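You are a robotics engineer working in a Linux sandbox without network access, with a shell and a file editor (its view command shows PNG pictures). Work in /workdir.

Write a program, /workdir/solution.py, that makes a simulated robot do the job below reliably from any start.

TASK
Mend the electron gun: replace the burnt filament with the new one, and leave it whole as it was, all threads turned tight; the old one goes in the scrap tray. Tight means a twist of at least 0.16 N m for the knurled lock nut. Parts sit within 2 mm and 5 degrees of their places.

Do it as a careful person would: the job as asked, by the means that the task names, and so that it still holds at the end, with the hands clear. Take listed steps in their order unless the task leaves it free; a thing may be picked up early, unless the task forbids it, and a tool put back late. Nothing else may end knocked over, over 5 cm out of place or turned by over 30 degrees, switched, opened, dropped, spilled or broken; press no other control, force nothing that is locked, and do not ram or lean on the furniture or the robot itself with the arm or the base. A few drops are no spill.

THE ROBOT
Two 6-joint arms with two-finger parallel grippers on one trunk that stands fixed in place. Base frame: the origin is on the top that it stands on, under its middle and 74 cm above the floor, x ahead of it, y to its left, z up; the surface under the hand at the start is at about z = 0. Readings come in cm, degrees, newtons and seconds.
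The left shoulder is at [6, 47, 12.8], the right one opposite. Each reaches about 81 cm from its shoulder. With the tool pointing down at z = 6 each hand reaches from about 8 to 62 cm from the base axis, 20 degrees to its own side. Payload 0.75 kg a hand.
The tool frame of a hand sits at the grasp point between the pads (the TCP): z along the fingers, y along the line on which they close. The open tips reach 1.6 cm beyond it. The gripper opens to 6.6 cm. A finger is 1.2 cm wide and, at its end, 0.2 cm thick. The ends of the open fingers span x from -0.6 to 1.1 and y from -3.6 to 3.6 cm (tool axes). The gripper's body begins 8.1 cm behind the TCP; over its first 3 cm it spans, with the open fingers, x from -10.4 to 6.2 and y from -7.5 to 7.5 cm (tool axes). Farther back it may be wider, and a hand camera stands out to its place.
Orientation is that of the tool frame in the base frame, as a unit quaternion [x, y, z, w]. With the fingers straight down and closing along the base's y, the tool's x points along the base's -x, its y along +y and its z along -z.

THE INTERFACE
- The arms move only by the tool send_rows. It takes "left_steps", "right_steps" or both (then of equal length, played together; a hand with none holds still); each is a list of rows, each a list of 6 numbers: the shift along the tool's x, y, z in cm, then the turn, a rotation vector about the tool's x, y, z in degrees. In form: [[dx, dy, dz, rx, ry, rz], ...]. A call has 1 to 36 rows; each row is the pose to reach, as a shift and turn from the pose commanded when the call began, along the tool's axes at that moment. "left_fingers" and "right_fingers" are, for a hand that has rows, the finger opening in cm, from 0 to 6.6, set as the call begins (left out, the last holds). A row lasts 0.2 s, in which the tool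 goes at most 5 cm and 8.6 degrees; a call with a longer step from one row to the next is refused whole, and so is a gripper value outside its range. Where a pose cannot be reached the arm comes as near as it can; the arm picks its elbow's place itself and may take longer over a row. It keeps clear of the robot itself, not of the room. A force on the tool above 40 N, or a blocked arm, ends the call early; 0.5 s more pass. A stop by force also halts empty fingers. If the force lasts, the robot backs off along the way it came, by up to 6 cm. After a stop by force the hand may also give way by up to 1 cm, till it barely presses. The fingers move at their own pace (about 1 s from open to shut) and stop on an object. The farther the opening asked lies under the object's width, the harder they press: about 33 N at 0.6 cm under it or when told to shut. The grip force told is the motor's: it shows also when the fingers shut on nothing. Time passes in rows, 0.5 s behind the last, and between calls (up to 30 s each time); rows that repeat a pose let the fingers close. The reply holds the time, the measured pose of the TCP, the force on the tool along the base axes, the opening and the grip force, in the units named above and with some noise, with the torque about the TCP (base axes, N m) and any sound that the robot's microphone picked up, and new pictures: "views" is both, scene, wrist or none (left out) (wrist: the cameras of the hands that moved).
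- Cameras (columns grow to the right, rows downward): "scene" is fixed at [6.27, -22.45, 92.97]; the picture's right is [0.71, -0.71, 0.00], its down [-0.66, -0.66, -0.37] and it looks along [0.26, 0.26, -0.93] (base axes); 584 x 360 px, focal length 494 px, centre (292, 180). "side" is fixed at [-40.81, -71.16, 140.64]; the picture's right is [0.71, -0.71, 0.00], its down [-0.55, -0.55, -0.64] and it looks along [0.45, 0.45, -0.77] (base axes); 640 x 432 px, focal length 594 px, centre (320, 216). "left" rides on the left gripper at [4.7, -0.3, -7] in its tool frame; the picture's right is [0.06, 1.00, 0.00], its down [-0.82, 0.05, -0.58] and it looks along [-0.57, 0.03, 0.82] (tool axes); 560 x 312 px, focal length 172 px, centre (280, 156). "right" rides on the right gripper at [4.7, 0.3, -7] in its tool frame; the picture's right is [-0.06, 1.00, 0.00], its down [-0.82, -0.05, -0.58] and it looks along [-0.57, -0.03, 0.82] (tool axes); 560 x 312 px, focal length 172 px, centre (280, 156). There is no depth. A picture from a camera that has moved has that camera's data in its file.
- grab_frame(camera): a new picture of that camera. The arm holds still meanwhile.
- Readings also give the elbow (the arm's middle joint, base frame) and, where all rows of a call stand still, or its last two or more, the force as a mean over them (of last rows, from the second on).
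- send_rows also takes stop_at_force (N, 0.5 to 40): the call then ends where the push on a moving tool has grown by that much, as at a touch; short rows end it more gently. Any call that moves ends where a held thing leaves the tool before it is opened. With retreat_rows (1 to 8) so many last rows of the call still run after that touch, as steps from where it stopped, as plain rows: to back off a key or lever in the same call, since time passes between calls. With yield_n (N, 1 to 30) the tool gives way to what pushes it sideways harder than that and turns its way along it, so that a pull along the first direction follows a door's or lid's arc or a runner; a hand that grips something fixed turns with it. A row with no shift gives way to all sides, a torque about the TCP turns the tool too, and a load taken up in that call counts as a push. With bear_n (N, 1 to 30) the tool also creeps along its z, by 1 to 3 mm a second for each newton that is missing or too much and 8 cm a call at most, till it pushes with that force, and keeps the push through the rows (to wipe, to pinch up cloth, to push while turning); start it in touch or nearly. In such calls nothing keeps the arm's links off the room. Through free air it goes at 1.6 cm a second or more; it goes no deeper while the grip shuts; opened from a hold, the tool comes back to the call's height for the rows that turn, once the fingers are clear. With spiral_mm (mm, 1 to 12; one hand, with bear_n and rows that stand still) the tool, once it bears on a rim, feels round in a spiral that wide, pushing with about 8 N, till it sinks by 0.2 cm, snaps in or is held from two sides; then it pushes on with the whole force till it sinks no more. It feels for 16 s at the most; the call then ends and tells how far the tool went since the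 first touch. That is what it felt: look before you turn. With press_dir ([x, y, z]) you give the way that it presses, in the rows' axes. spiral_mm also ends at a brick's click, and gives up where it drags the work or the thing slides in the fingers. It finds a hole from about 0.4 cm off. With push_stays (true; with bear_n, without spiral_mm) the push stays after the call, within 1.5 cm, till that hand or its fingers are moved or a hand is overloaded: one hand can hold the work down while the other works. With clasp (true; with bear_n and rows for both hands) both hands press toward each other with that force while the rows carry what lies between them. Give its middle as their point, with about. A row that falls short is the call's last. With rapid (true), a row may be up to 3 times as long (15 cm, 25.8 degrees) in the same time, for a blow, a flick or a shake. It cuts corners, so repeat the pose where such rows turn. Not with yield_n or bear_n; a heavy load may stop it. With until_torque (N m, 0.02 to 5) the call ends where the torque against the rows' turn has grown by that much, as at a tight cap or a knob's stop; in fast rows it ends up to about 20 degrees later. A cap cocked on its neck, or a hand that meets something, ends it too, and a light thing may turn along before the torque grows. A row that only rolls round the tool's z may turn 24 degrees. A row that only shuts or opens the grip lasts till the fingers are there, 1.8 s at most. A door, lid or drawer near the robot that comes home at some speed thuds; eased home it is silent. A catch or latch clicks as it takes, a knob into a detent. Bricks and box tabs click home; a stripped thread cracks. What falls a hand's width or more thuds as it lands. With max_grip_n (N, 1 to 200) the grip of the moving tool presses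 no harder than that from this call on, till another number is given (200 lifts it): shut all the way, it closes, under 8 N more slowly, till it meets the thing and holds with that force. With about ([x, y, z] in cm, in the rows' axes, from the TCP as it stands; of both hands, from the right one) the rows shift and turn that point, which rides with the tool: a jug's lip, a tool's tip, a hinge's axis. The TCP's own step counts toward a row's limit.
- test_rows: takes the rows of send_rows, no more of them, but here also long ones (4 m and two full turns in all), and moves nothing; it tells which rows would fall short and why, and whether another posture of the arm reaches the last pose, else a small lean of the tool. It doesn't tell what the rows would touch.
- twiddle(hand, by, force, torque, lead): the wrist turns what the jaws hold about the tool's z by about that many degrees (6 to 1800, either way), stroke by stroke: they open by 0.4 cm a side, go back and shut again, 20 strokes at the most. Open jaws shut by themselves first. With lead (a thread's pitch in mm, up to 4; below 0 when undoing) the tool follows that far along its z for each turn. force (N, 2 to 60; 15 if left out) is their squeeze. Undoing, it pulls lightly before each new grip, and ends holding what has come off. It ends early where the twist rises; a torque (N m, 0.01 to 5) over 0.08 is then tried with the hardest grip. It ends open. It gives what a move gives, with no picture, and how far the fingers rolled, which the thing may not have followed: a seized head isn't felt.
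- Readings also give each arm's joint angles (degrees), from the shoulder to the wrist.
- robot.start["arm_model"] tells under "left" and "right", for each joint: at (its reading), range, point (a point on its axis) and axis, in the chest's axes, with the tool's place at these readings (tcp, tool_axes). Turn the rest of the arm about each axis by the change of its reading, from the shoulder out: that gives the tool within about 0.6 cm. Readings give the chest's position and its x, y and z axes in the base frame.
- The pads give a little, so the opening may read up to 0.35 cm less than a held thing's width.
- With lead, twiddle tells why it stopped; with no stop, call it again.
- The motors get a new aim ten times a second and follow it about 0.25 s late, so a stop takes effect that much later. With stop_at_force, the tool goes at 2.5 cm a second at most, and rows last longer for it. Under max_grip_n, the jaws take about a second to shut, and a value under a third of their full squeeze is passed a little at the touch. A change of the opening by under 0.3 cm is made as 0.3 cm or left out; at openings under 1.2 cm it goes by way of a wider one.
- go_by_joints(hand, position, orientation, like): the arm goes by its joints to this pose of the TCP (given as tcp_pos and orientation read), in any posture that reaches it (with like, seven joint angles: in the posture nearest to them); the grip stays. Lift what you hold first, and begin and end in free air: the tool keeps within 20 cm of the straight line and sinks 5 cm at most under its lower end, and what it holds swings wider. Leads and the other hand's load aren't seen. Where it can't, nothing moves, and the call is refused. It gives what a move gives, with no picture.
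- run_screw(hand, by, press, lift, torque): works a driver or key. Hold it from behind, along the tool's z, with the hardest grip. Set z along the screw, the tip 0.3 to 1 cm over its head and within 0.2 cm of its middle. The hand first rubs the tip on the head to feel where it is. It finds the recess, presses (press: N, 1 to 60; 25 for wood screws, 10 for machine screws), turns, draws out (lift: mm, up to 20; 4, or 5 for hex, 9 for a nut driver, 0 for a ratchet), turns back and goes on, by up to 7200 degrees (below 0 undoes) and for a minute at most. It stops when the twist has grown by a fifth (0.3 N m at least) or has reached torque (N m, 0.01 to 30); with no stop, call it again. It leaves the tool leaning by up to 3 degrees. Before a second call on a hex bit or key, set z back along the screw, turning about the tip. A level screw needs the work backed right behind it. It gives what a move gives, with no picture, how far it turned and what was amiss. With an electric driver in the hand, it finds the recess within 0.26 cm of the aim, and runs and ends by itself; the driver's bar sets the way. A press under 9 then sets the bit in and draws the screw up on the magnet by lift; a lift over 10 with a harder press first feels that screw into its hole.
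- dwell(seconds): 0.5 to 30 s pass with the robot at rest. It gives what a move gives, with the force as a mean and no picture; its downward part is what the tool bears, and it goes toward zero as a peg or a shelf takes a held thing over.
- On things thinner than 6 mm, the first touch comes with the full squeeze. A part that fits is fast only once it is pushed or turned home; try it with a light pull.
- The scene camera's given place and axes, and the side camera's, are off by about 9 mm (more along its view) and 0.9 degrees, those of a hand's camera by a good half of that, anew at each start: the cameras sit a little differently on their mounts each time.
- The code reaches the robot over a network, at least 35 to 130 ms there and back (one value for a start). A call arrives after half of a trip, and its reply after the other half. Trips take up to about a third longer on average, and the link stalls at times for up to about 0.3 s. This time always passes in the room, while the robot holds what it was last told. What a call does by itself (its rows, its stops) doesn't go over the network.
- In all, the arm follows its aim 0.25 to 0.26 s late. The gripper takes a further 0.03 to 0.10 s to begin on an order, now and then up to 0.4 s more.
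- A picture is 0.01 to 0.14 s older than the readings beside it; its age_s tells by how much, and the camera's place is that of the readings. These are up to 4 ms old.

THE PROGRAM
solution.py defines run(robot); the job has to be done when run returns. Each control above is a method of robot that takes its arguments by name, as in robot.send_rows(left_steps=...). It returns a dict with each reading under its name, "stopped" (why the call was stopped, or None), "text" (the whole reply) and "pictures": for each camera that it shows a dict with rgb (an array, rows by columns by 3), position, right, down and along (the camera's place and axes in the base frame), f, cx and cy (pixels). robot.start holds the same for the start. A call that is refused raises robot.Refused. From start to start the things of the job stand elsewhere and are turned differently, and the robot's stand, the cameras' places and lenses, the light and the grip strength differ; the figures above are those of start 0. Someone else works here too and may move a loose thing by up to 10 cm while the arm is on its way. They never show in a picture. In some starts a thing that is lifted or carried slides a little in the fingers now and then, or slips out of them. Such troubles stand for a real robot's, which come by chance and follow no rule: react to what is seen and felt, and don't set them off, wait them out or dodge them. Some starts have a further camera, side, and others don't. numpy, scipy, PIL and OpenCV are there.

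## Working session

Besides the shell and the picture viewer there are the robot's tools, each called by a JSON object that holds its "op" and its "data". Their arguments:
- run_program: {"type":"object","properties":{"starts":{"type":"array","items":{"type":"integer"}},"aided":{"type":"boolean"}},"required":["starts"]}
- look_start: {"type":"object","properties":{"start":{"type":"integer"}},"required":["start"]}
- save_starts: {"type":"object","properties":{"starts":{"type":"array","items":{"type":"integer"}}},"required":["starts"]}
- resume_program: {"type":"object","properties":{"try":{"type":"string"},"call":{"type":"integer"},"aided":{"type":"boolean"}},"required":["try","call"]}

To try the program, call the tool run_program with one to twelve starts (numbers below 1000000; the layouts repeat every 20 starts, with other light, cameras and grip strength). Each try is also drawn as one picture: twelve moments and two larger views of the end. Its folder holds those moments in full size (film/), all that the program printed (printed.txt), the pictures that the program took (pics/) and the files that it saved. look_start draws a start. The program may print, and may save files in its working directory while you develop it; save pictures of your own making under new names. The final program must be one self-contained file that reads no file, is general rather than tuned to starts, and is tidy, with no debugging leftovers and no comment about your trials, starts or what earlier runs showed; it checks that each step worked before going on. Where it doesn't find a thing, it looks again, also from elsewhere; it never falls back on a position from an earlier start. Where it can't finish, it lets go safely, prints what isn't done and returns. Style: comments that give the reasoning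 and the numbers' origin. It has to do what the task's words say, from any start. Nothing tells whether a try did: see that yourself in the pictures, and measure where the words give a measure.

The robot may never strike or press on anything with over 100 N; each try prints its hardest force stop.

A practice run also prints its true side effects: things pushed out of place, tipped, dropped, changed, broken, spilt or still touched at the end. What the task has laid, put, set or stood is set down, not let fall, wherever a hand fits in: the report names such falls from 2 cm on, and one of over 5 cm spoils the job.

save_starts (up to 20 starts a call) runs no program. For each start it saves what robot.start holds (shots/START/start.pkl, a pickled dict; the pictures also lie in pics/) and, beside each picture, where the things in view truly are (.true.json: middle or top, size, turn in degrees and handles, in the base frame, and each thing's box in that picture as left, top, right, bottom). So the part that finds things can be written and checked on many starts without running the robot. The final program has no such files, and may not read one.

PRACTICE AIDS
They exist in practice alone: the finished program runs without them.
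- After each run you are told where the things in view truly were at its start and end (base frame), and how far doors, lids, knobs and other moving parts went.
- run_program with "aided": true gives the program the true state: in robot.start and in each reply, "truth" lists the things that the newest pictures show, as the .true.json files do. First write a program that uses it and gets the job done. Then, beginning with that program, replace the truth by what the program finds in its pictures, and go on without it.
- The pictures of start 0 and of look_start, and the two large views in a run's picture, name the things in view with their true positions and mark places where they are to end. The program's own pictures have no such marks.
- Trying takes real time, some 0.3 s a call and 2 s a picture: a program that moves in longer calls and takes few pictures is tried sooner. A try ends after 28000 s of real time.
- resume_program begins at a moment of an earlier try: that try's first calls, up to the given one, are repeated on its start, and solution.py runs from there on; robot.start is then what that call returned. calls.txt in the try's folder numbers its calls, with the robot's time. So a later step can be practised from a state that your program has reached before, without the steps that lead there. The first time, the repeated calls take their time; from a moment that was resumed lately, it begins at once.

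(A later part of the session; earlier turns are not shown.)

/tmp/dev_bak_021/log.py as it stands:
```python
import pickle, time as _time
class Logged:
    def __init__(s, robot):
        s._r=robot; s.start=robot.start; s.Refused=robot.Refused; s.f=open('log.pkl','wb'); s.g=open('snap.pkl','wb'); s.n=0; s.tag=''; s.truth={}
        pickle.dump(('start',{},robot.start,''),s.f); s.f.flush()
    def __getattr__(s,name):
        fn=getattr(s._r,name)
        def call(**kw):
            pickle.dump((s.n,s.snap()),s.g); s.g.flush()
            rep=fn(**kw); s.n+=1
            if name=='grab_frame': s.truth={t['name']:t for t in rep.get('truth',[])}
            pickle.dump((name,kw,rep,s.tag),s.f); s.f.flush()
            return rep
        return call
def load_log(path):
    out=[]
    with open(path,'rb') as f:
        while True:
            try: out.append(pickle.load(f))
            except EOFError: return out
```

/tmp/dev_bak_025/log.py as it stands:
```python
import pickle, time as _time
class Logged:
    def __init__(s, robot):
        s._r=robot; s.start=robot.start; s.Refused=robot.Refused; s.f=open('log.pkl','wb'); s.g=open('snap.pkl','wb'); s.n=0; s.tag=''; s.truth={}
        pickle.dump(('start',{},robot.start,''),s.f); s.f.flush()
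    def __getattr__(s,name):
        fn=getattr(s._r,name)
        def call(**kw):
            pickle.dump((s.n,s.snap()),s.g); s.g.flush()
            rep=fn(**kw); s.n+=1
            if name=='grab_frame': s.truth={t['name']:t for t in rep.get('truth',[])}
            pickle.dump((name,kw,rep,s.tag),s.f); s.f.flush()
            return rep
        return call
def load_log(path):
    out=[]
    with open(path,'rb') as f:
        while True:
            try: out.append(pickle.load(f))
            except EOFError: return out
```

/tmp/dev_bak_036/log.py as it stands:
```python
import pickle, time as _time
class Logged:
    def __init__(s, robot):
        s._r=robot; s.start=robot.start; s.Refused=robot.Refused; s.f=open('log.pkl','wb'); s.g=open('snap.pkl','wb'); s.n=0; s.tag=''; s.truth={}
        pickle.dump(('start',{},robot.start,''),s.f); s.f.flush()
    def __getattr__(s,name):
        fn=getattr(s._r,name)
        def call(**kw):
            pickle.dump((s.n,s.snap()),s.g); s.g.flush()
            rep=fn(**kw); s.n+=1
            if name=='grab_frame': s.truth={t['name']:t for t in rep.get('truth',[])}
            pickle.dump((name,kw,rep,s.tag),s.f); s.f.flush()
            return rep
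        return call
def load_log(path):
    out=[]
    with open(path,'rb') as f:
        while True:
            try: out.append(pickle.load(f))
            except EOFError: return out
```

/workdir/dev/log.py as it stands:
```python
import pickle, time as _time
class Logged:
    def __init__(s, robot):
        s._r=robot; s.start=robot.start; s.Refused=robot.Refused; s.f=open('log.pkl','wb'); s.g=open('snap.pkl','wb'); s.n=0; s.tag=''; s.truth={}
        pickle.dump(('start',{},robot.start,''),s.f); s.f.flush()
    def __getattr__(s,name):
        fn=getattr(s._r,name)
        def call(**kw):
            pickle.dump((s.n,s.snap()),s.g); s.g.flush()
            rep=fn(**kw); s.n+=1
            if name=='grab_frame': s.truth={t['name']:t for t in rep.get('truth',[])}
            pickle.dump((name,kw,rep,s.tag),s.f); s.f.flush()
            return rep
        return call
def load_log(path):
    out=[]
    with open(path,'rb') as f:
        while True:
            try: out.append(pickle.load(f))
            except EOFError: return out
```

{"op": "run_program", "data": {"starts": [1,3,4,5,7,8,9,13,15,17,18,19], "aided": true}}

```text
start 1: the program ran to its end; ended at 1213 s after 611 calls; force stops 0; side effects: none; picture: runs/038_start1/film.png
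truly, at the start (base frame, cm): new filament middle [32.3, -2.4, 1.5], turned -5.0 degrees; dust cap middle [23.0, -0.5, 9.3], turned -90.0 degrees; knurled lock nut middle [23.0, -0.5, 7.3], turned -90.0 degrees; scrap top [36.0, 22.6, 0.4], turned -84.0 degrees; leaflet middle [53.5, -10.6, 13.3], turned -84.0 degrees; filament holder middle [23.1, 17.3, 0.8], turned -82.0 degrees; scrap tray middle [36.0, 22.6, 1.3], turned -84.0 degrees
truly, at the end (base frame, cm): new filament middle [31.0, 0.3, 1.0], turned 17.0 degrees; centring collar middle [18.3, -14.0, 1.6], turned 159.0 degrees; copper spacer middle [38.9, -2.5, 0.3], turned -47.0 degrees; grid cap middle [14.5, -13.6, 1.2], turned -88.0 degrees; dust cap middle [20.9, -11.7, 1.1], turned -100.0 degrees; knurled lock nut middle [28.9, -13.3, 0.9], turned -107.0 degrees; burnt filament middle [36.3, 22.1, 1.9], turned -89.0 degrees; scrap top [36.0, 22.6, 0.4], turned -84.0 degrees; filament holder middle [23.1, 17.3, 0.8], turned -82.0 degrees; scrap tray middle [36.0, 22.6, 1.3], turned -84.0 degrees; curing box door middle [45.7, 73.9, 25.2], turned to 0.0 degrees (shut 0.0, open 110.0); curing box middle [35.1, 77.0, 24.5], turned 90.0 degrees; leaflet middle [53.5, -10.6, 13.3], turned -84.0 degrees
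truly, parts that move: curing box door turns from 0 (shut) to 110 (open) degrees: 0 at the start, 0 to 0 on the way, 0 at the end
Hitch: the part left the right hand.
Hitch: the centring collar was not found.
Hitch: the centring collar was not found.
Hitch: the centring collar was not found.
Hitch: the fingers missed the centring collar.
Hitch: the fingers missed the centring collar.
Stopped, as the fingers missed the centring collar. Not done: fit the centring collar; fit the grid cap; fit the lock nut; fit the dust cap.

start 3: the program ran to its end; ended at 2071 s after 914 calls; force stops 0; side effects: none; picture: runs/038_start3/film.png
truly, at the start (base frame, cm): new filament middle [15.7, -0.7, 1.3], turned 89.0 degrees; dust cap middle [23.0, -0.5, 9.3], turned -90.0 degrees; knurled lock nut middle [23.0, -0.5, 7.3], turned -90.0 degrees; scrap top [35.0, 17.4, 0.4], turned -90.0 degrees; scrap tray middle [35.0, 17.4, 1.3], turned -90.0 degrees; filament holder middle [25.3, 17.7, 0.8], turned -109.0 degrees; leaflet middle [53.5, 2.8, 13.3], turned -96.0 degrees
truly, at the end (base frame, cm): new filament middle [23.0, -0.5, 7.9], turned 89.0 degrees; dust cap middle [22.9, -0.5, 9.2], turned -90.0 degrees; knurled lock nut middle [23.0, -0.5, 7.2], turned -89.0 degrees; burnt filament middle [35.2, 17.0, 1.9], turned -90.0 degrees; scrap top [35.0, 17.4, 0.4], turned -90.0 degrees; filament holder middle [25.3, 17.7, 0.8], turned -109.0 degrees; scrap tray middle [35.0, 17.4, 1.3], turned -90.0 degrees; curing box door middle [45.7, 73.9, 25.2], turned to 0.0 degrees (shut 0.0, open 110.0); curing box middle [35.1, 77.0, 24.5], turned 90.0 degrees
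truly, parts that move: curing box door turns from 0 (shut) to 110 (open) degrees: 0 at the start, 0 to 0 on the way, 0 at the end
The gun is mended.

start 4: the program ran to its end; ended at 2187 s after 1003 calls; force stops 0; side effects: none; picture: runs/038_start4/film.png
truly, at the start (base frame, cm): new filament middle [26.8, 3.9, 1.5], turned 146.0 degrees; dust cap middle [18.0, -0.5, 9.3], turned -90.0 degrees; knurled lock nut middle [18.0, -0.5, 7.3], turned -90.0 degrees; scrap top [36.4, 17.1, 0.4], turned -108.0 degrees; leaflet middle [46.3, -14.1, 13.3], turned -82.0 degrees; filament holder middle [21.2, 16.7, 0.8], turned -91.0 degrees; scrap tray middle [36.4, 17.1, 1.3], turned -108.0 degrees
truly, at the end (base frame, cm): new filament middle [18.0, -0.5, 7.9], turned 85.0 degrees; dust cap middle [18.0, -0.6, 9.2], turned -90.0 degrees; knurled lock nut middle [18.0, -0.5, 7.2], turned -51.0 degrees; burnt filament middle [37.8, 16.4, 1.7], turned -90.0 degrees; scrap top [36.4, 17.1, 0.4], turned -108.0 degrees; filament holder middle [21.2, 16.7, 0.8], turned -91.0 degrees; scrap tray middle [36.4, 17.1, 1.3], turned -108.0 degrees; leaflet middle [46.3, -14.1, 13.3], turned -82.0 degrees; curing box door middle [40.7, 73.9, 25.2], turned to 0.0 degrees (shut 0.0, open 110.0); curing box middle [30.1, 77.0, 24.5], turned 90.0 degrees
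truly, parts that move: curing box door turns from 0 (shut) to 110 (open) degrees: 0 at the start, 0 to 0 on the way, 0 at the end
Hitch: the new filament is no longer where it was.
Hitch: the dust cap sits off the middle.
The gun is mended.

start 5: the program ran to its end; ended at 2318 s after 1146 calls; force stops 0; side effects: none; picture: runs/038_start5/film.png
truly, at the start (base frame, cm): new filament middle [17.3, -5.2, 1.5], turned -43.0 degrees; dust cap middle [23.0, 4.5, 9.3], turned -90.0 degrees; knurled lock nut middle [23.0, 4.5, 7.3], turned -90.0 degrees; scrap top [12.8, 21.0, 0.4], turned -95.0 degrees; leaflet middle [45.4, 12.3, 13.3], turned -72.0 degrees; filament holder middle [24.5, 21.1, 0.8], turned -102.0 degrees; scrap tray middle [12.8, 21.0, 1.3], turned -95.0 degrees
truly, at the end (base frame, cm): new filament middle [23.0, 4.5, 7.9], turned -96.0 degrees; centring collar middle [23.0, 4.5, 8.0], turned -140.0 degrees; copper spacer middle [23.0, 4.6, 8.6], turned -154.0 degrees; grid cap middle [23.0, 4.5, 8.4], turned -169.0 degrees; dust cap middle [23.0, 4.5, 9.1], turned -89.0 degrees; knurled lock nut middle [23.0, 4.5, 7.2], turned 160.0 degrees; burnt filament middle [13.9, 20.9, 1.9], turned -90.0 degrees; scrap top [12.8, 20.9, 0.4], turned -95.0 degrees; filament holder middle [24.5, 21.1, 0.8], turned -102.0 degrees; scrap tray middle [12.8, 20.9, 1.3], turned -95.0 degrees; leaflet middle [45.4, 12.3, 13.3], turned -72.0 degrees
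Hitch: the dust cap does not sit right.
The gun is mended.

start 7: the program ran to its end; ended at 1322 s after 673 calls; force stops 0; side effects: none; picture: runs/038_start7/film.png
truly, at the start (base frame, cm): new filament middle [20.4, 8.1, 1.5], turned -45.0 degrees; dust cap middle [23.0, -0.5, 9.3], turned -90.0 degrees; knurled lock nut middle [23.0, -0.5, 7.3], turned -90.0 degrees; scrap top [36.0, 12.2, 0.4], turned -84.0 degrees; scrap tray middle [36.0, 12.2, 1.3], turned -84.0 degrees; filament holder middle [23.3, 16.6, 0.8], turned -122.0 degrees; leaflet middle [54.2, 4.1, 13.3], turned -87.0 degrees
truly, at the end (base frame, cm): new filament middle [23.0, -0.5, 7.9], turned -90.0 degrees; centring collar middle [23.0, -0.6, 8.0], turned -88.0 degrees; copper spacer middle [23.0, -0.6, 8.7], turned -89.0 degrees; dust cap middle [22.9, -0.5, 9.3], turned -90.0 degrees; knurled lock nut middle [23.0, -0.5, 7.3], turned -115.0 degrees; burnt filament middle [35.9, 11.9, 1.9], turned -140.0 degrees; scrap top [36.0, 12.2, 0.4], turned -84.0 degrees; filament holder middle [23.3, 16.6, 0.8], turned -122.0 degrees; scrap tray middle [36.0, 12.2, 1.3], turned -84.0 degrees; curing box door middle [45.7, 73.9, 25.2], turned to 0.0 degrees (shut 0.0, open 110.0); curing box middle [35.1, 77.0, 24.5], turned 90.0 degrees
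truly, parts that move: curing box door turns from 0 (shut) to 110 (open) degrees: 0 at the start, 0 to 0 on the way, 0 at the end
The gun is mended.

start 8: the program ran to its end; ended at 2751 s after 1250 calls; force stops 0; side effects: none; picture: runs/038_start8/film.png
truly, at the start (base frame, cm): new filament middle [25.3, -5.2, 1.5], turned -163.0 degrees; dust cap middle [23.0, 4.5, 9.3], turned -90.0 degrees; knurled lock nut middle [23.0, 4.5, 7.3], turned -90.0 degrees; scrap top [33.5, 21.1, 0.4], turned 88.0 degrees; scrap tray middle [33.5, 21.1, 1.3], turned 88.0 degrees; leaflet middle [52.4, 2.5, 13.3], turned -91.0 degrees; filament holder middle [15.2, 13.4, 0.8], turned -105.0 degrees
truly, at the end (base frame, cm): new filament middle [23.0, 4.5, 7.9], turned 90.0 degrees; dust cap middle [23.0, 4.5, 9.3], turned -90.0 degrees; knurled lock nut middle [23.0, 4.5, 7.3], turned 108.0 degrees; burnt filament middle [33.5, 20.8, 1.9], turned -90.0 degrees; scrap top [33.5, 21.1, 0.4], turned 88.0 degrees; scrap tray middle [33.5, 21.1, 1.3], turned 88.0 degrees; filament holder middle [15.2, 13.4, 0.8], turned -105.0 degrees
Hitch: the fingers missed the dust cap.
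Hitch: the new filament is no longer where it was.
Hitch: the part left the right hand.
Hitch: the part left the right hand.
Hitch: the part left the right hand.
Hitch: the part left the right hand.
Hitch: the part left the right hand.
The gun is mended.

start 9: the program ran to its end; ended at 1764 s after 863 calls; force stops 0; side effects: none; picture: runs/038_start9/film.png
truly, at the start (base frame, cm): new filament middle [11.2, 12.9, 1.3], turned -180.0 degrees; dust cap middle [23.0, -0.5, 9.3], turned -90.0 degrees; knurled lock nut middle [23.0, -0.5, 7.3], turned -90.0 degrees; scrap top [34.8, 15.8, 0.4], turned 77.0 degrees; leaflet middle [53.2, -2.8, 13.3], turned -92.0 degrees; scrap tray middle [34.8, 15.8, 1.3], turned 77.0 degrees; filament holder middle [23.1, 20.7, 0.8], turned -106.0 degrees; curing box door middle [45.7, 73.9, 25.2], turned to 0.0 degrees (shut 0.0, open 110.0)
truly, at the end (base frame, cm): new filament middle [23.0, -0.5, 7.9], turned -90.0 degrees; centring collar middle [23.0, -0.5, 8.0], turned -90.0 degrees; copper spacer middle [23.0, -0.5, 8.7], turned -90.0 degrees; dust cap middle [23.1, -0.5, 9.3], turned -90.0 degrees; knurled lock nut middle [23.0, -0.5, 7.3], turned -118.0 degrees; burnt filament middle [35.2, 15.5, 1.9], turned -90.0 degrees; scrap top [34.8, 15.8, 0.4], turned 77.0 degrees; filament holder middle [23.1, 20.7, 0.8], turned -106.0 degrees; scrap tray middle [34.8, 15.8, 1.3], turned 77.0 degrees; curing box door middle [45.7, 73.9, 25.2], turned to 0.0 degrees (shut 0.0, open 110.0); curing box middle [35.1, 77.0, 24.5], turned 90.0 degrees
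truly, parts that move: curing box door turns from 0 (shut) to 110 (open) degrees: 0 at the start, 0 to 0 on the way, 0 at the end
Hitch: the lock nut is no longer where it was.
The gun is mended.

start 13: the program ran to its end; ended at 578 s after 298 calls; force stops 0; side effects: none; picture: runs/038_start13/film.png
truly, at the start (base frame, cm): new filament middle [34.5, -3.0, 1.5], turned 112.0 degrees; dust cap middle [23.0, -0.5, 9.3], turned -90.0 degrees; knurled lock nut middle [23.0, -0.5, 7.3], turned -90.0 degrees; scrap top [36.5, 7.1, 0.4], turned -91.0 degrees; scrap tray middle [36.5, 7.1, 1.3], turned -91.0 degrees; filament holder middle [25.4, 15.2, 0.8], turned -69.0 degrees; leaflet middle [53.9, -3.6, 13.3], turned -93.0 degrees
truly, at the end (base frame, cm): new filament middle [34.5, -3.0, 1.5], turned 112.0 degrees; centring collar middle [23.0, -0.6, 8.0], turned -90.0 degrees; copper spacer middle [23.0, -0.7, 8.7], turned -90.0 degrees; grid cap middle [-5.8, 16.6, 2.1], turned 20.0 degrees; dust cap middle [21.6, -13.4, 1.1], turned -90.0 degrees; knurled lock nut middle [28.8, -13.3, 0.9], turned -116.0 degrees; burnt filament middle [23.0, -0.5, 7.9], turned -91.0 degrees; scrap top [36.5, 7.1, 0.4], turned -91.0 degrees; filament holder middle [25.4, 15.2, 0.8], turned -69.0 degrees; scrap tray middle [36.5, 7.1, 1.3], turned -91.0 degrees; curing box door middle [45.7, 73.9, 25.2], turned to 0.0 degrees (shut 0.0, open 110.0); curing box middle [35.1, 77.0, 24.5], turned 90.0 degrees
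truly, parts that move: curing box door turns from 0 (shut) to 110 (open) degrees: 0 at the start, 0 to 0 on the way, 0 at the end
Hitch: the part left the right hand.
Hitch: the grid cap was not found.
Hitch: the grid cap is no longer where it was.
Hitch: the grid cap is no longer where it was.
Hitch: the grid cap is no longer where it was.
Hitch: the grid cap is no longer where it was.
Stopped, as the grid cap is no longer where it was. Not done: take off the grid cap; take off the centring collar; put the burnt filament in the scrap tray; fit the new filament; fit the centring collar; fit the grid cap; fit the lock nut; fit the dust cap.

start 15: the program ran to its end; ended at 2224 s after 1018 calls; force stops 0; side effects: none; picture: runs/038_start15/film.png
truly, at the start (base frame, cm): new filament middle [16.0, 13.2, 1.5], turned -139.0 degrees; dust cap middle [23.0, -0.5, 9.3], turned -90.0 degrees; knurled lock nut middle [23.0, -0.5, 7.3], turned -90.0 degrees; scrap top [34.8, 15.2, 0.4], turned -96.0 degrees; scrap tray middle [34.8, 15.2, 1.3], turned -96.0 degrees; filament holder middle [25.2, 12.6, 0.8], turned -95.0 degrees; leaflet middle [53.7, 10.4, 13.3], turned -94.0 degrees
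truly, at the end (base frame, cm): new filament middle [23.0, -0.5, 7.9], turned -94.0 degrees; centring collar middle [23.0, -0.5, 8.0], turned -92.0 degrees; copper spacer middle [23.0, -0.5, 8.7], turned -95.0 degrees; dust cap middle [23.0, -0.5, 9.2], turned -90.0 degrees; knurled lock nut middle [23.0, -0.5, 7.2], turned -27.0 degrees; burnt filament middle [36.1, 15.1, 1.7], turned -94.0 degrees; scrap top [34.8, 15.1, 0.4], turned -96.0 degrees; filament holder middle [25.2, 12.6, 0.8], turned -95.0 degrees; scrap tray middle [34.8, 15.1, 1.3], turned -96.0 degrees; curing box door middle [45.7, 73.9, 25.2], turned to 0.0 degrees (shut 0.0, open 110.0); curing box middle [35.1, 77.0, 24.5], turned 90.0 degrees
truly, parts that move: curing box door turns from 0 (shut) to 110 (open) degrees: 0 at the start, 0 to 0 on the way, 0 at the end
Hitch: the new filament was not found.
Hitch: the new filament was not found.
Hitch: the new filament does not sit right.
The gun is mended.

start 17: the program ran to its end; ended at 1277 s after 650 calls; force stops 1, the hardest at 45 N; side effects: none; picture: runs/038_start17/film.png
truly, at the start (base frame, cm): new filament middle [10.1, 3.6, 1.5], turned -163.0 degrees; dust cap middle [23.0, -0.5, 9.3], turned -90.0 degrees; knurled lock nut middle [23.0, -0.5, 7.3], turned -90.0 degrees; scrap top [34.4, 6.2, 0.4], turned -74.0 degrees; scrap tray middle [34.4, 6.2, 1.3], turned -74.0 degrees; filament holder middle [19.3, 17.8, 0.8], turned -83.0 degrees; leaflet middle [54.3, 9.4, 13.3], turned -84.0 degrees
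truly, at the end (base frame, cm): new filament middle [23.0, -0.5, 7.9], turned 91.0 degrees; centring collar middle [25.5, -13.8, 1.7], turned 134.0 degrees; copper spacer middle [17.6, -21.2, 0.3], turned 114.0 degrees; grid cap middle [14.4, -13.5, 1.2], turned -89.0 degrees; dust cap middle [19.8, -14.7, 1.1], turned -95.0 degrees; knurled lock nut middle [28.9, -14.8, 0.9], turned -117.0 degrees; burnt filament middle [34.8, 6.3, 1.9], turned -89.0 degrees; scrap top [34.4, 6.2, 0.4], turned -74.0 degrees; filament holder middle [19.3, 17.8, 0.8], turned -83.0 degrees; scrap tray middle [34.4, 6.2, 1.3], turned -74.0 degrees; curing box door middle [45.7, 73.9, 25.2], turned to 0.0 degrees (shut 0.0, open 110.0); curing box middle [35.1, 77.0, 24.5], turned 90.0 degrees
truly, parts that move: curing box door turns from 0 (shut) to 110 (open) degrees: 0 at the start, 0 to 0 on the way, 0 at the end
Hitch: the part left the right hand.
Hitch: the right arm was stopped: stopped in row 4 (right hand): the force on the tool passed its limit at 45 N (the readings are from after the stop); the commanded pose is now the measured one.
Hitch: the centring collar was not found.
Hitch: the centring collar was not found.
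Hitch: the centring collar was not found.
Hitch: the centring collar was not found.
Hitch: the centring collar was not found.
Hitch: the centring collar was not found.
Stopped, as the centring collar was not found. Not done: fit the centring collar; fit the grid cap; fit the lock nut; fit the dust cap.

start 18: the program ran to its end; ended at 2283 s after 1078 calls; force stops 0; side effects: none; picture: runs/038_start18/film.png
truly, at the start (base frame, cm): new filament middle [19.6, 4.4, 2.5], turned 124.0 degrees; dust cap middle [18.0, -0.5, 9.3], turned -90.0 degrees; knurled lock nut middle [18.0, -0.5, 7.3], turned -90.0 degrees; scrap top [20.2, 20.1, 0.4], turned -92.0 degrees; leaflet middle [48.5, -7.5, 13.3], turned -87.0 degrees; filament holder middle [30.9, 3.1, 0.8], turned -97.0 degrees; scrap tray middle [20.2, 20.1, 1.3], turned -92.0 degrees; leaflet middle [72.6, 9.5, 13.3], turned 90.0 degrees
truly, at the end (base frame, cm): new filament middle [18.0, -0.5, 7.9], turned -92.0 degrees; centring collar middle [18.0, -0.5, 8.0], turned -90.0 degrees; copper spacer middle [18.0, -0.5, 8.7], turned -93.0 degrees; dust cap middle [18.0, -0.5, 9.2], turned -90.0 degrees; knurled lock nut middle [18.0, -0.5, 7.2], turned -164.0 degrees; burnt filament middle [20.6, 19.8, 1.9], turned -88.0 degrees; scrap top [20.2, 20.1, 0.4], turned -92.0 degrees; scrap tray middle [20.2, 20.1, 1.3], turned -92.0 degrees; curing box door middle [40.7, 73.9, 25.2], turned to 0.0 degrees (shut 0.0, open 110.0); leaflet middle [48.5, -7.5, 13.3], turned -87.0 degrees; curing box middle [30.1, 77.0, 24.5], turned 90.0 degrees; filament holder middle [30.9, 3.1, 0.8], turned -97.0 degrees
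truly, parts that move: curing box door turns from 0 (shut) to 110 (open) degrees: 0 at the start, 0 to 0 on the way, 0 at the end
Hitch: the part left the right hand.
Hitch: the part left the right hand.
Hitch: the dust cap sits off the middle.
The gun is mended.

start 19: the program ran to its end; ended at 1873 s after 884 calls; force stops 0; side effects: none; picture: runs/038_start19/film.png
truly, at the start (base frame, cm): new filament middle [22.1, 5.1, 2.5], turned -36.0 degrees; dust cap middle [18.0, -0.5, 9.3], turned -90.0 degrees; knurled lock nut middle [18.0, -0.5, 7.3], turned -90.0 degrees; scrap top [32.8, 19.6, 0.4], turned -84.0 degrees; leaflet middle [47.9, -12.3, 13.3], turned -81.0 degrees; scrap tray middle [32.8, 19.6, 1.3], turned -84.0 degrees; filament holder middle [17.7, 13.3, 0.8], turned -80.0 degrees
truly, at the end (base frame, cm): new filament middle [18.0, -0.5, 7.9], turned -93.0 degrees; centring collar middle [18.0, -0.5, 8.0], turned -93.0 degrees; copper spacer middle [17.9, -0.5, 8.7], turned -94.0 degrees; dust cap middle [17.9, -0.5, 9.2], turned -90.0 degrees; knurled lock nut middle [18.0, -0.5, 7.2], turned -41.0 degrees; burnt filament middle [33.4, 19.3, 1.9], turned -89.0 degrees; scrap top [32.8, 19.6, 0.4], turned -84.0 degrees; scrap tray middle [32.8, 19.6, 1.3], turned -84.0 degrees; filament holder middle [17.7, 13.3, 0.8], turned -80.0 degrees; leaflet middle [47.9, -12.3, 13.3], turned -81.0 degrees; curing box door middle [40.7, 73.9, 25.2], turned to 0.0 degrees (shut 0.0, open 110.0); curing box middle [30.1, 77.0, 24.5], turned 90.0 degrees
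truly, parts that move: curing box door turns from 0 (shut) to 110 (open) degrees: 0 at the start, 0 to 0 on the way, 0 at the end
The gun is mended.
```

```bash
cd /workdir
for s in 3 4 5 7 8 9 15 18 19; do echo "-- $s"; grep -E "pinched|tight|HITCH" runs/038_start$s/notes.txt | sed -E 's/^[0-9]+: +//; s/(not tight|tight) [0-9.]+ .* ([0-9]+\/[-0-9.]+)$/=> \1 \2|/; s/pinched //; s/ cap / /; s/HITCH the/H:/' | tr '\n' ' ' | cut -c1-700; echo; done
```

```text
-- 3
=> not tight 1270/0.06| 90 4.00 [-0.18 0.89] 0 4.00 [0.43 -0.44] => not tight 260/-0.02| 90 4.00 [-0.04 0.84] 0 4.00 [0.41 -0.16] => not tight 260/0.00| 90 4.00 [-0.21 0.11] 0 4.00 [0.21 -0.93] => not tight 260/0.00| 90 4.00 [0.20 -0.66] 0 4.00 [-0.79 0.42] => not tight 260/0.00| 90 4.00 [-0.39 0.63] 0 4.00 [0.09 -0.35] => not tight 260/-0.04| 90 4.00 [-0.24 0.92] 0 4.00 [0.41 -0.04] => not tight 260/0.01| => tight 494/0.40| 

-- 4
H: new filament is no longer where it was => not tight 1270/-0.01| 90 3.96 [-0.18 -0.06] 0 3.92 [-0.12 -0.59] => not tight 260/0.05| 90 3.96 [0.18 0.55] 0 3.96 [-0.10 -0.52] => not tight 260/-0.03| 90 3.96 [0.11 0.32] 0 3.96 [-0.13 -0.70] => not tight 260/0.01| 90 3.96 [0.24 0.08] 0 3.92 [-0.29 -0.61] => not tight 260/0.03| 90 3.92 [0.27 0.43] 0 3.92 [0.41 0.11] => not tight 260/0.01| 90 5.29 [-0.35 0.54] 0 3.92 [0.13 -0.56] => not tight 260/0.02| => tight 456/0.31| H: dust sits off the middle 

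-- 5
=> not tight 1270/-0.01| 90 3.98 [0.24 0.63] 0 3.98 [0.58 0.20] => not tight 260/-0.01| 90 3.98 [-0.05 0.74] 0 5.22 [0.79 -0.34] => not tight 260/-0.03| 90 3.98 [0.44 0.28] 0 3.98 [0.10 -0.61] => not tight 260/0.00| 90 3.98 [0.12 0.51] 0 3.98 [0.72 -0.18] => not tight 260/0.00| 90 3.98 [-0.02 0.62] 0 3.98 [0.19 -0.46] => not tight 260/0.00| 90 3.98 [0.23 0.52] 0 3.98 [0.57 -0.48] => not tight 260/0.00| => tight 631/0.23| H: dust does not sit right 

-- 7
=> not tight 1270/0.00| 90 4.00 [0.05 -0.14] 0 4.00 [-0.36 -0.26] => tight 183/0.39| 

-- 8
H: fingers missed the dust cap H: new filament is no longer where it was => not tight 1270/0.01| 90 3.95 [-0.12 -0.09] 0 3.92 [-0.17 0.35] => not tight 260/0.01| 90 3.92 [-0.48 -0.27] 0 3.90 [-0.43 0.34] => not tight 260/0.01| 90 3.90 [-0.54 0.42] 0 3.90 [-0.11 0.20] => not tight 260/0.02| 90 3.90 [-0.10 0.51] H: part left the right hand H: part left the right hand H: part left the right hand H: part left the right hand H: part left the right hand => not tight 1270/0.00| 90 3.88 [-0.29 0.40] 0 3.88 [-0.20 -0.56] => not tight 260/0.04| 90 3.88 [-0.32 0.53] 0 3.85 [0.26 -0.59] => not tight 260/0.00| 90 3.88 [0.08 0.22] 0 3.88 [-0.02 -0.85] => not tight 260/-0.01| 90 5.20 [0.03 0.14] 0 3.85 [-0

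-- 9
H: lock nut is no longer where it was => not tight 1270/0.00| 90 4.00 [-0.58 0.03] 0 4.00 [-0.14 0.75] => not tight 260/-0.03| 90 4.00 [-0.48 0.73] 0 4.00 [-0.20 0.43] => not tight 260/0.01| 90 4.00 [-0.71 0.17] 0 4.00 [0.13 -0.38] => not tight 260/0.00| 90 4.00 [0.12 0.03] 0 4.00 [-0.14 -0.56] => not tight 260/-0.01| 90 4.00 [-0.57 0.32] 0 4.00 [-0.19 0.23] => tight 192/0.46| 

-- 15
H: new filament was not found H: new filament was not found H: new filament does not sit right => not tight 1270/-0.01| 90 3.98 [0.04 0.79] 0 3.98 [0.60 -0.76] => not tight 260/0.00| 90 3.98 [-0.01 0.91] 0 3.98 [0.73 -1.02] => not tight 260/0.01| 90 3.98 [0.06 0.73] 0 3.98 [0.84 0.14] => not tight 260/0.03| 90 3.98 [-0.57 0.25] 0 3.98 [0.05 0.57] => not tight 260/-0.01| 90 3.98 [-0.43 0.68] 0 3.98 [0.42 -0.67] => not tight 260/0.02| 90 3.98 [-0.21 0.67] 0 3.98 [0.88 -0.08] => not tight 260/0.01| => tight 458/0.42| 

-- 18
H: part left the right hand H: part left the right hand => not tight 1270/0.04| 90 3.90 [-0.10 -0.61] 0 3.87 [-0.17 -0.53] => not tight 260/0.00| 90 3.90 [0.37 -0.18] 0 3.87 [0.01 1.04] => not tight 260/0.02| 90 3.87 [-0.18 0.24] 0 4.21 [-0.08 1.17] => not tight 260/-0.01| 90 3.87 [-0.25 -0.29] 0 3.90 [-0.39 1.01] => not tight 260/-0.03| 90 3.85 [-0.01 0.60] 0 3.87 [-0.13 1.12] => not tight 260/-0.01| 90 3.87 [0.37 -0.36] 0 3.87 [-0.42 1.09] => not tight 260/0.05| => tight 450/0.45| H: dust sits off the middle 

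-- 19
=> not tight 1270/0.05| 90 3.99 [-0.13 1.11] 0 3.99 [1.10 0.41] => not tight 260/0.00| 90 3.99 [-0.47 0.99] 0 3.99 [0.85 0.04] => not tight 260/0.00| 90 3.99 [-0.03 0.93] 0 3.99 [0.63 -0.77] => not tight 260/0.00| 90 3.99 [0.08 0.75] 0 3.99 [0.57 -0.14] => not tight 261/-0.03| 90 3.99 [-0.35 0.80] 0 3.99 [-0.08 -0.96] => not tight 260/0.05| 90 3.99 [-0.09 0.77] 0 3.99 [0.21 -0.75] => not tight 260/0.04| => tight 473/0.40| 
```

```bash
cd /workdir && python3 - <<'E'
import sys,numpy as np,re
sys.path.insert(0,'dev')
from log import load_log
for s in (1,8,13,17,18):
    run=f'038_start{s}'; L=load_log(f'runs/{run}/log.pkl'); N=open(f'runs/{run}/notes.txt').read().split('\n')
    for i,(n,kw,r,tag) in enumerate(L):
        if n=='send_rows' and (r['stopped'] or 'out of reach' in r['text']) and 'torque' not in (r['stopped'] or ''):
            a='left' if 'left_steps' in kw else 'right'; p=[x for x in L[:i] if x[0]=='send_rows'][-1][2]
            g=[l for l in N if 'gripped' in l and int(l.split(':')[0])<i][-1]; gi=int(g.split(':')[0])
            t0=[x for x in L[:gi] if x[0]=='send_rows'][-1][2]['t']
            print(s,i,tag,len(kw[a+'_steps']),kw.get(a+'_fingers'),p[a+'_tcp_pos'],'->',r[a+'_tcp_pos'],p[a+'_width'],r[a+'_width'],(r['stopped'] or '')[11:70],'|',g[:30],'dt %.1f'%(r['t']-t0),re.findall(r'(?:sound|heard|microphone).*',r['text']))
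E
```

```text
8 802 centre 8 0.0 [22.45, 4.69, 10.4] -> [22.17, 4.64, 10.18] 6.6 3.85 row 3 (right hand): the held thing left the tool; the comma | 768: gripped lock nut miss [-0 dt 86.7 []
8 827 shut lock nut 14 None [22.55, 4.61, 8.93] -> [22.53, 4.74, 11.97] 5.22 3.3 row 9 (right hand): the held thing left the tool; the comma | 819: gripped lock nut miss [0. dt 18.8 []
8 851 shut lock nut 13 None [22.55, 4.62, 8.91] -> [22.43, 4.49, 11.82] 5.22 3.62 row 8 (right hand): the held thing left the tool; the comma | 843: gripped lock nut miss [-0 dt 18.5 []
8 871 shut lock nut 13 None [22.54, 4.62, 8.57] -> [22.45, 4.56, 12.26] 5.2 3.62 row 9 (right hand): the held thing left the tool; the comma | 865: gripped lock nut miss [-0 dt 15.8 []
8 895 shut lock nut 12 None [22.52, 4.6, 9.09] -> [22.5, 4.64, 12.28] 5.22 2.95 row 8 (right hand): the held thing left the tool; the comma | 888: gripped lock nut miss [-0 dt 17.2 []
13 220 park grid cap 9 None [22.76, 0.13, 12.54] -> [17.04, -5.41, 14.17] 3.94 0.0 row 9 (right hand): the held thing left the tool; the comma | 218: gripped grid cap miss [-0 dt 5.8 []
17 259 park centring collar 11 None [22.64, -0.47, 12.99] -> [23.71, -9.1, 13.77] 3.32 0.0 row 6 (right hand): the held thing left the tool; the comma | 256: gripped centring collar m dt 7.0 []
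17 275 pre centring collar 5 None [24.48, -9.86, 1.7] -> [24.47, -9.95, 1.72] 4.88 4.8 row 4 (right hand): the force on the tool passed its limit  | 256: gripped centring collar m dt 37.1 []
18 186 shut lock nut 12 None [17.56, 0.05, 8.99] -> [17.53, 0.11, 12.81] 5.33 0.0 row 12 (right hand): the held thing left the tool; the comm | 138: gripped lock nut miss [0. dt 102.0 []
18 202 shut lock nut 36 None [17.32, 0.25, 8.91] -> [14.1, 0.78, 9.0] 5.28 0.0 row 10 (right hand): the held thing left the tool; the comm | 200: gripped lock nut miss [0. dt 3.9 []
```

```bash
cd /workdir; ls dev; wc -l dev/*.py; cat dev/mk.sh
```

```text
a_head.py
b_arm.py
build.sh
c_view.py
d_shape.py
e_parts.py
f_calib.py
g_room.py
h_job.py
holdcheck.py
k_run.py
log.py
mk.sh
mont.py
old
replay.py
tags.py
trace.py
x_dev.py
y_dbg.py
   53 dev/a_head.py
  269 dev/b_arm.py
  133 dev/c_view.py
  160 dev/d_shape.py
   42 dev/e_parts.py
  118 dev/f_calib.py
  131 dev/g_room.py
  664 dev/h_job.py
   26 dev/holdcheck.py
   21 dev/k_run.py
   20 dev/log.py
   27 dev/mont.py
   30 dev/replay.py
    7 dev/tags.py
   13 dev/trace.py
   50 dev/x_dev.py
   58 dev/y_dbg.py
 1822 total
#!/bin/bash
# dev build of the real program (with logging); mk.sh final strips the debugging lines
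cd /workdir
if [ "$1" = final ]; then cat dev/[a-k]_*.py | grep -v '#D$' > solution.py; else cat dev/[a-k]_*.py dev/log.py dev/y_dbg.py $1 > solution.py; fi
python3 -m py_compile solution.py && rm -rf __pycache__
```

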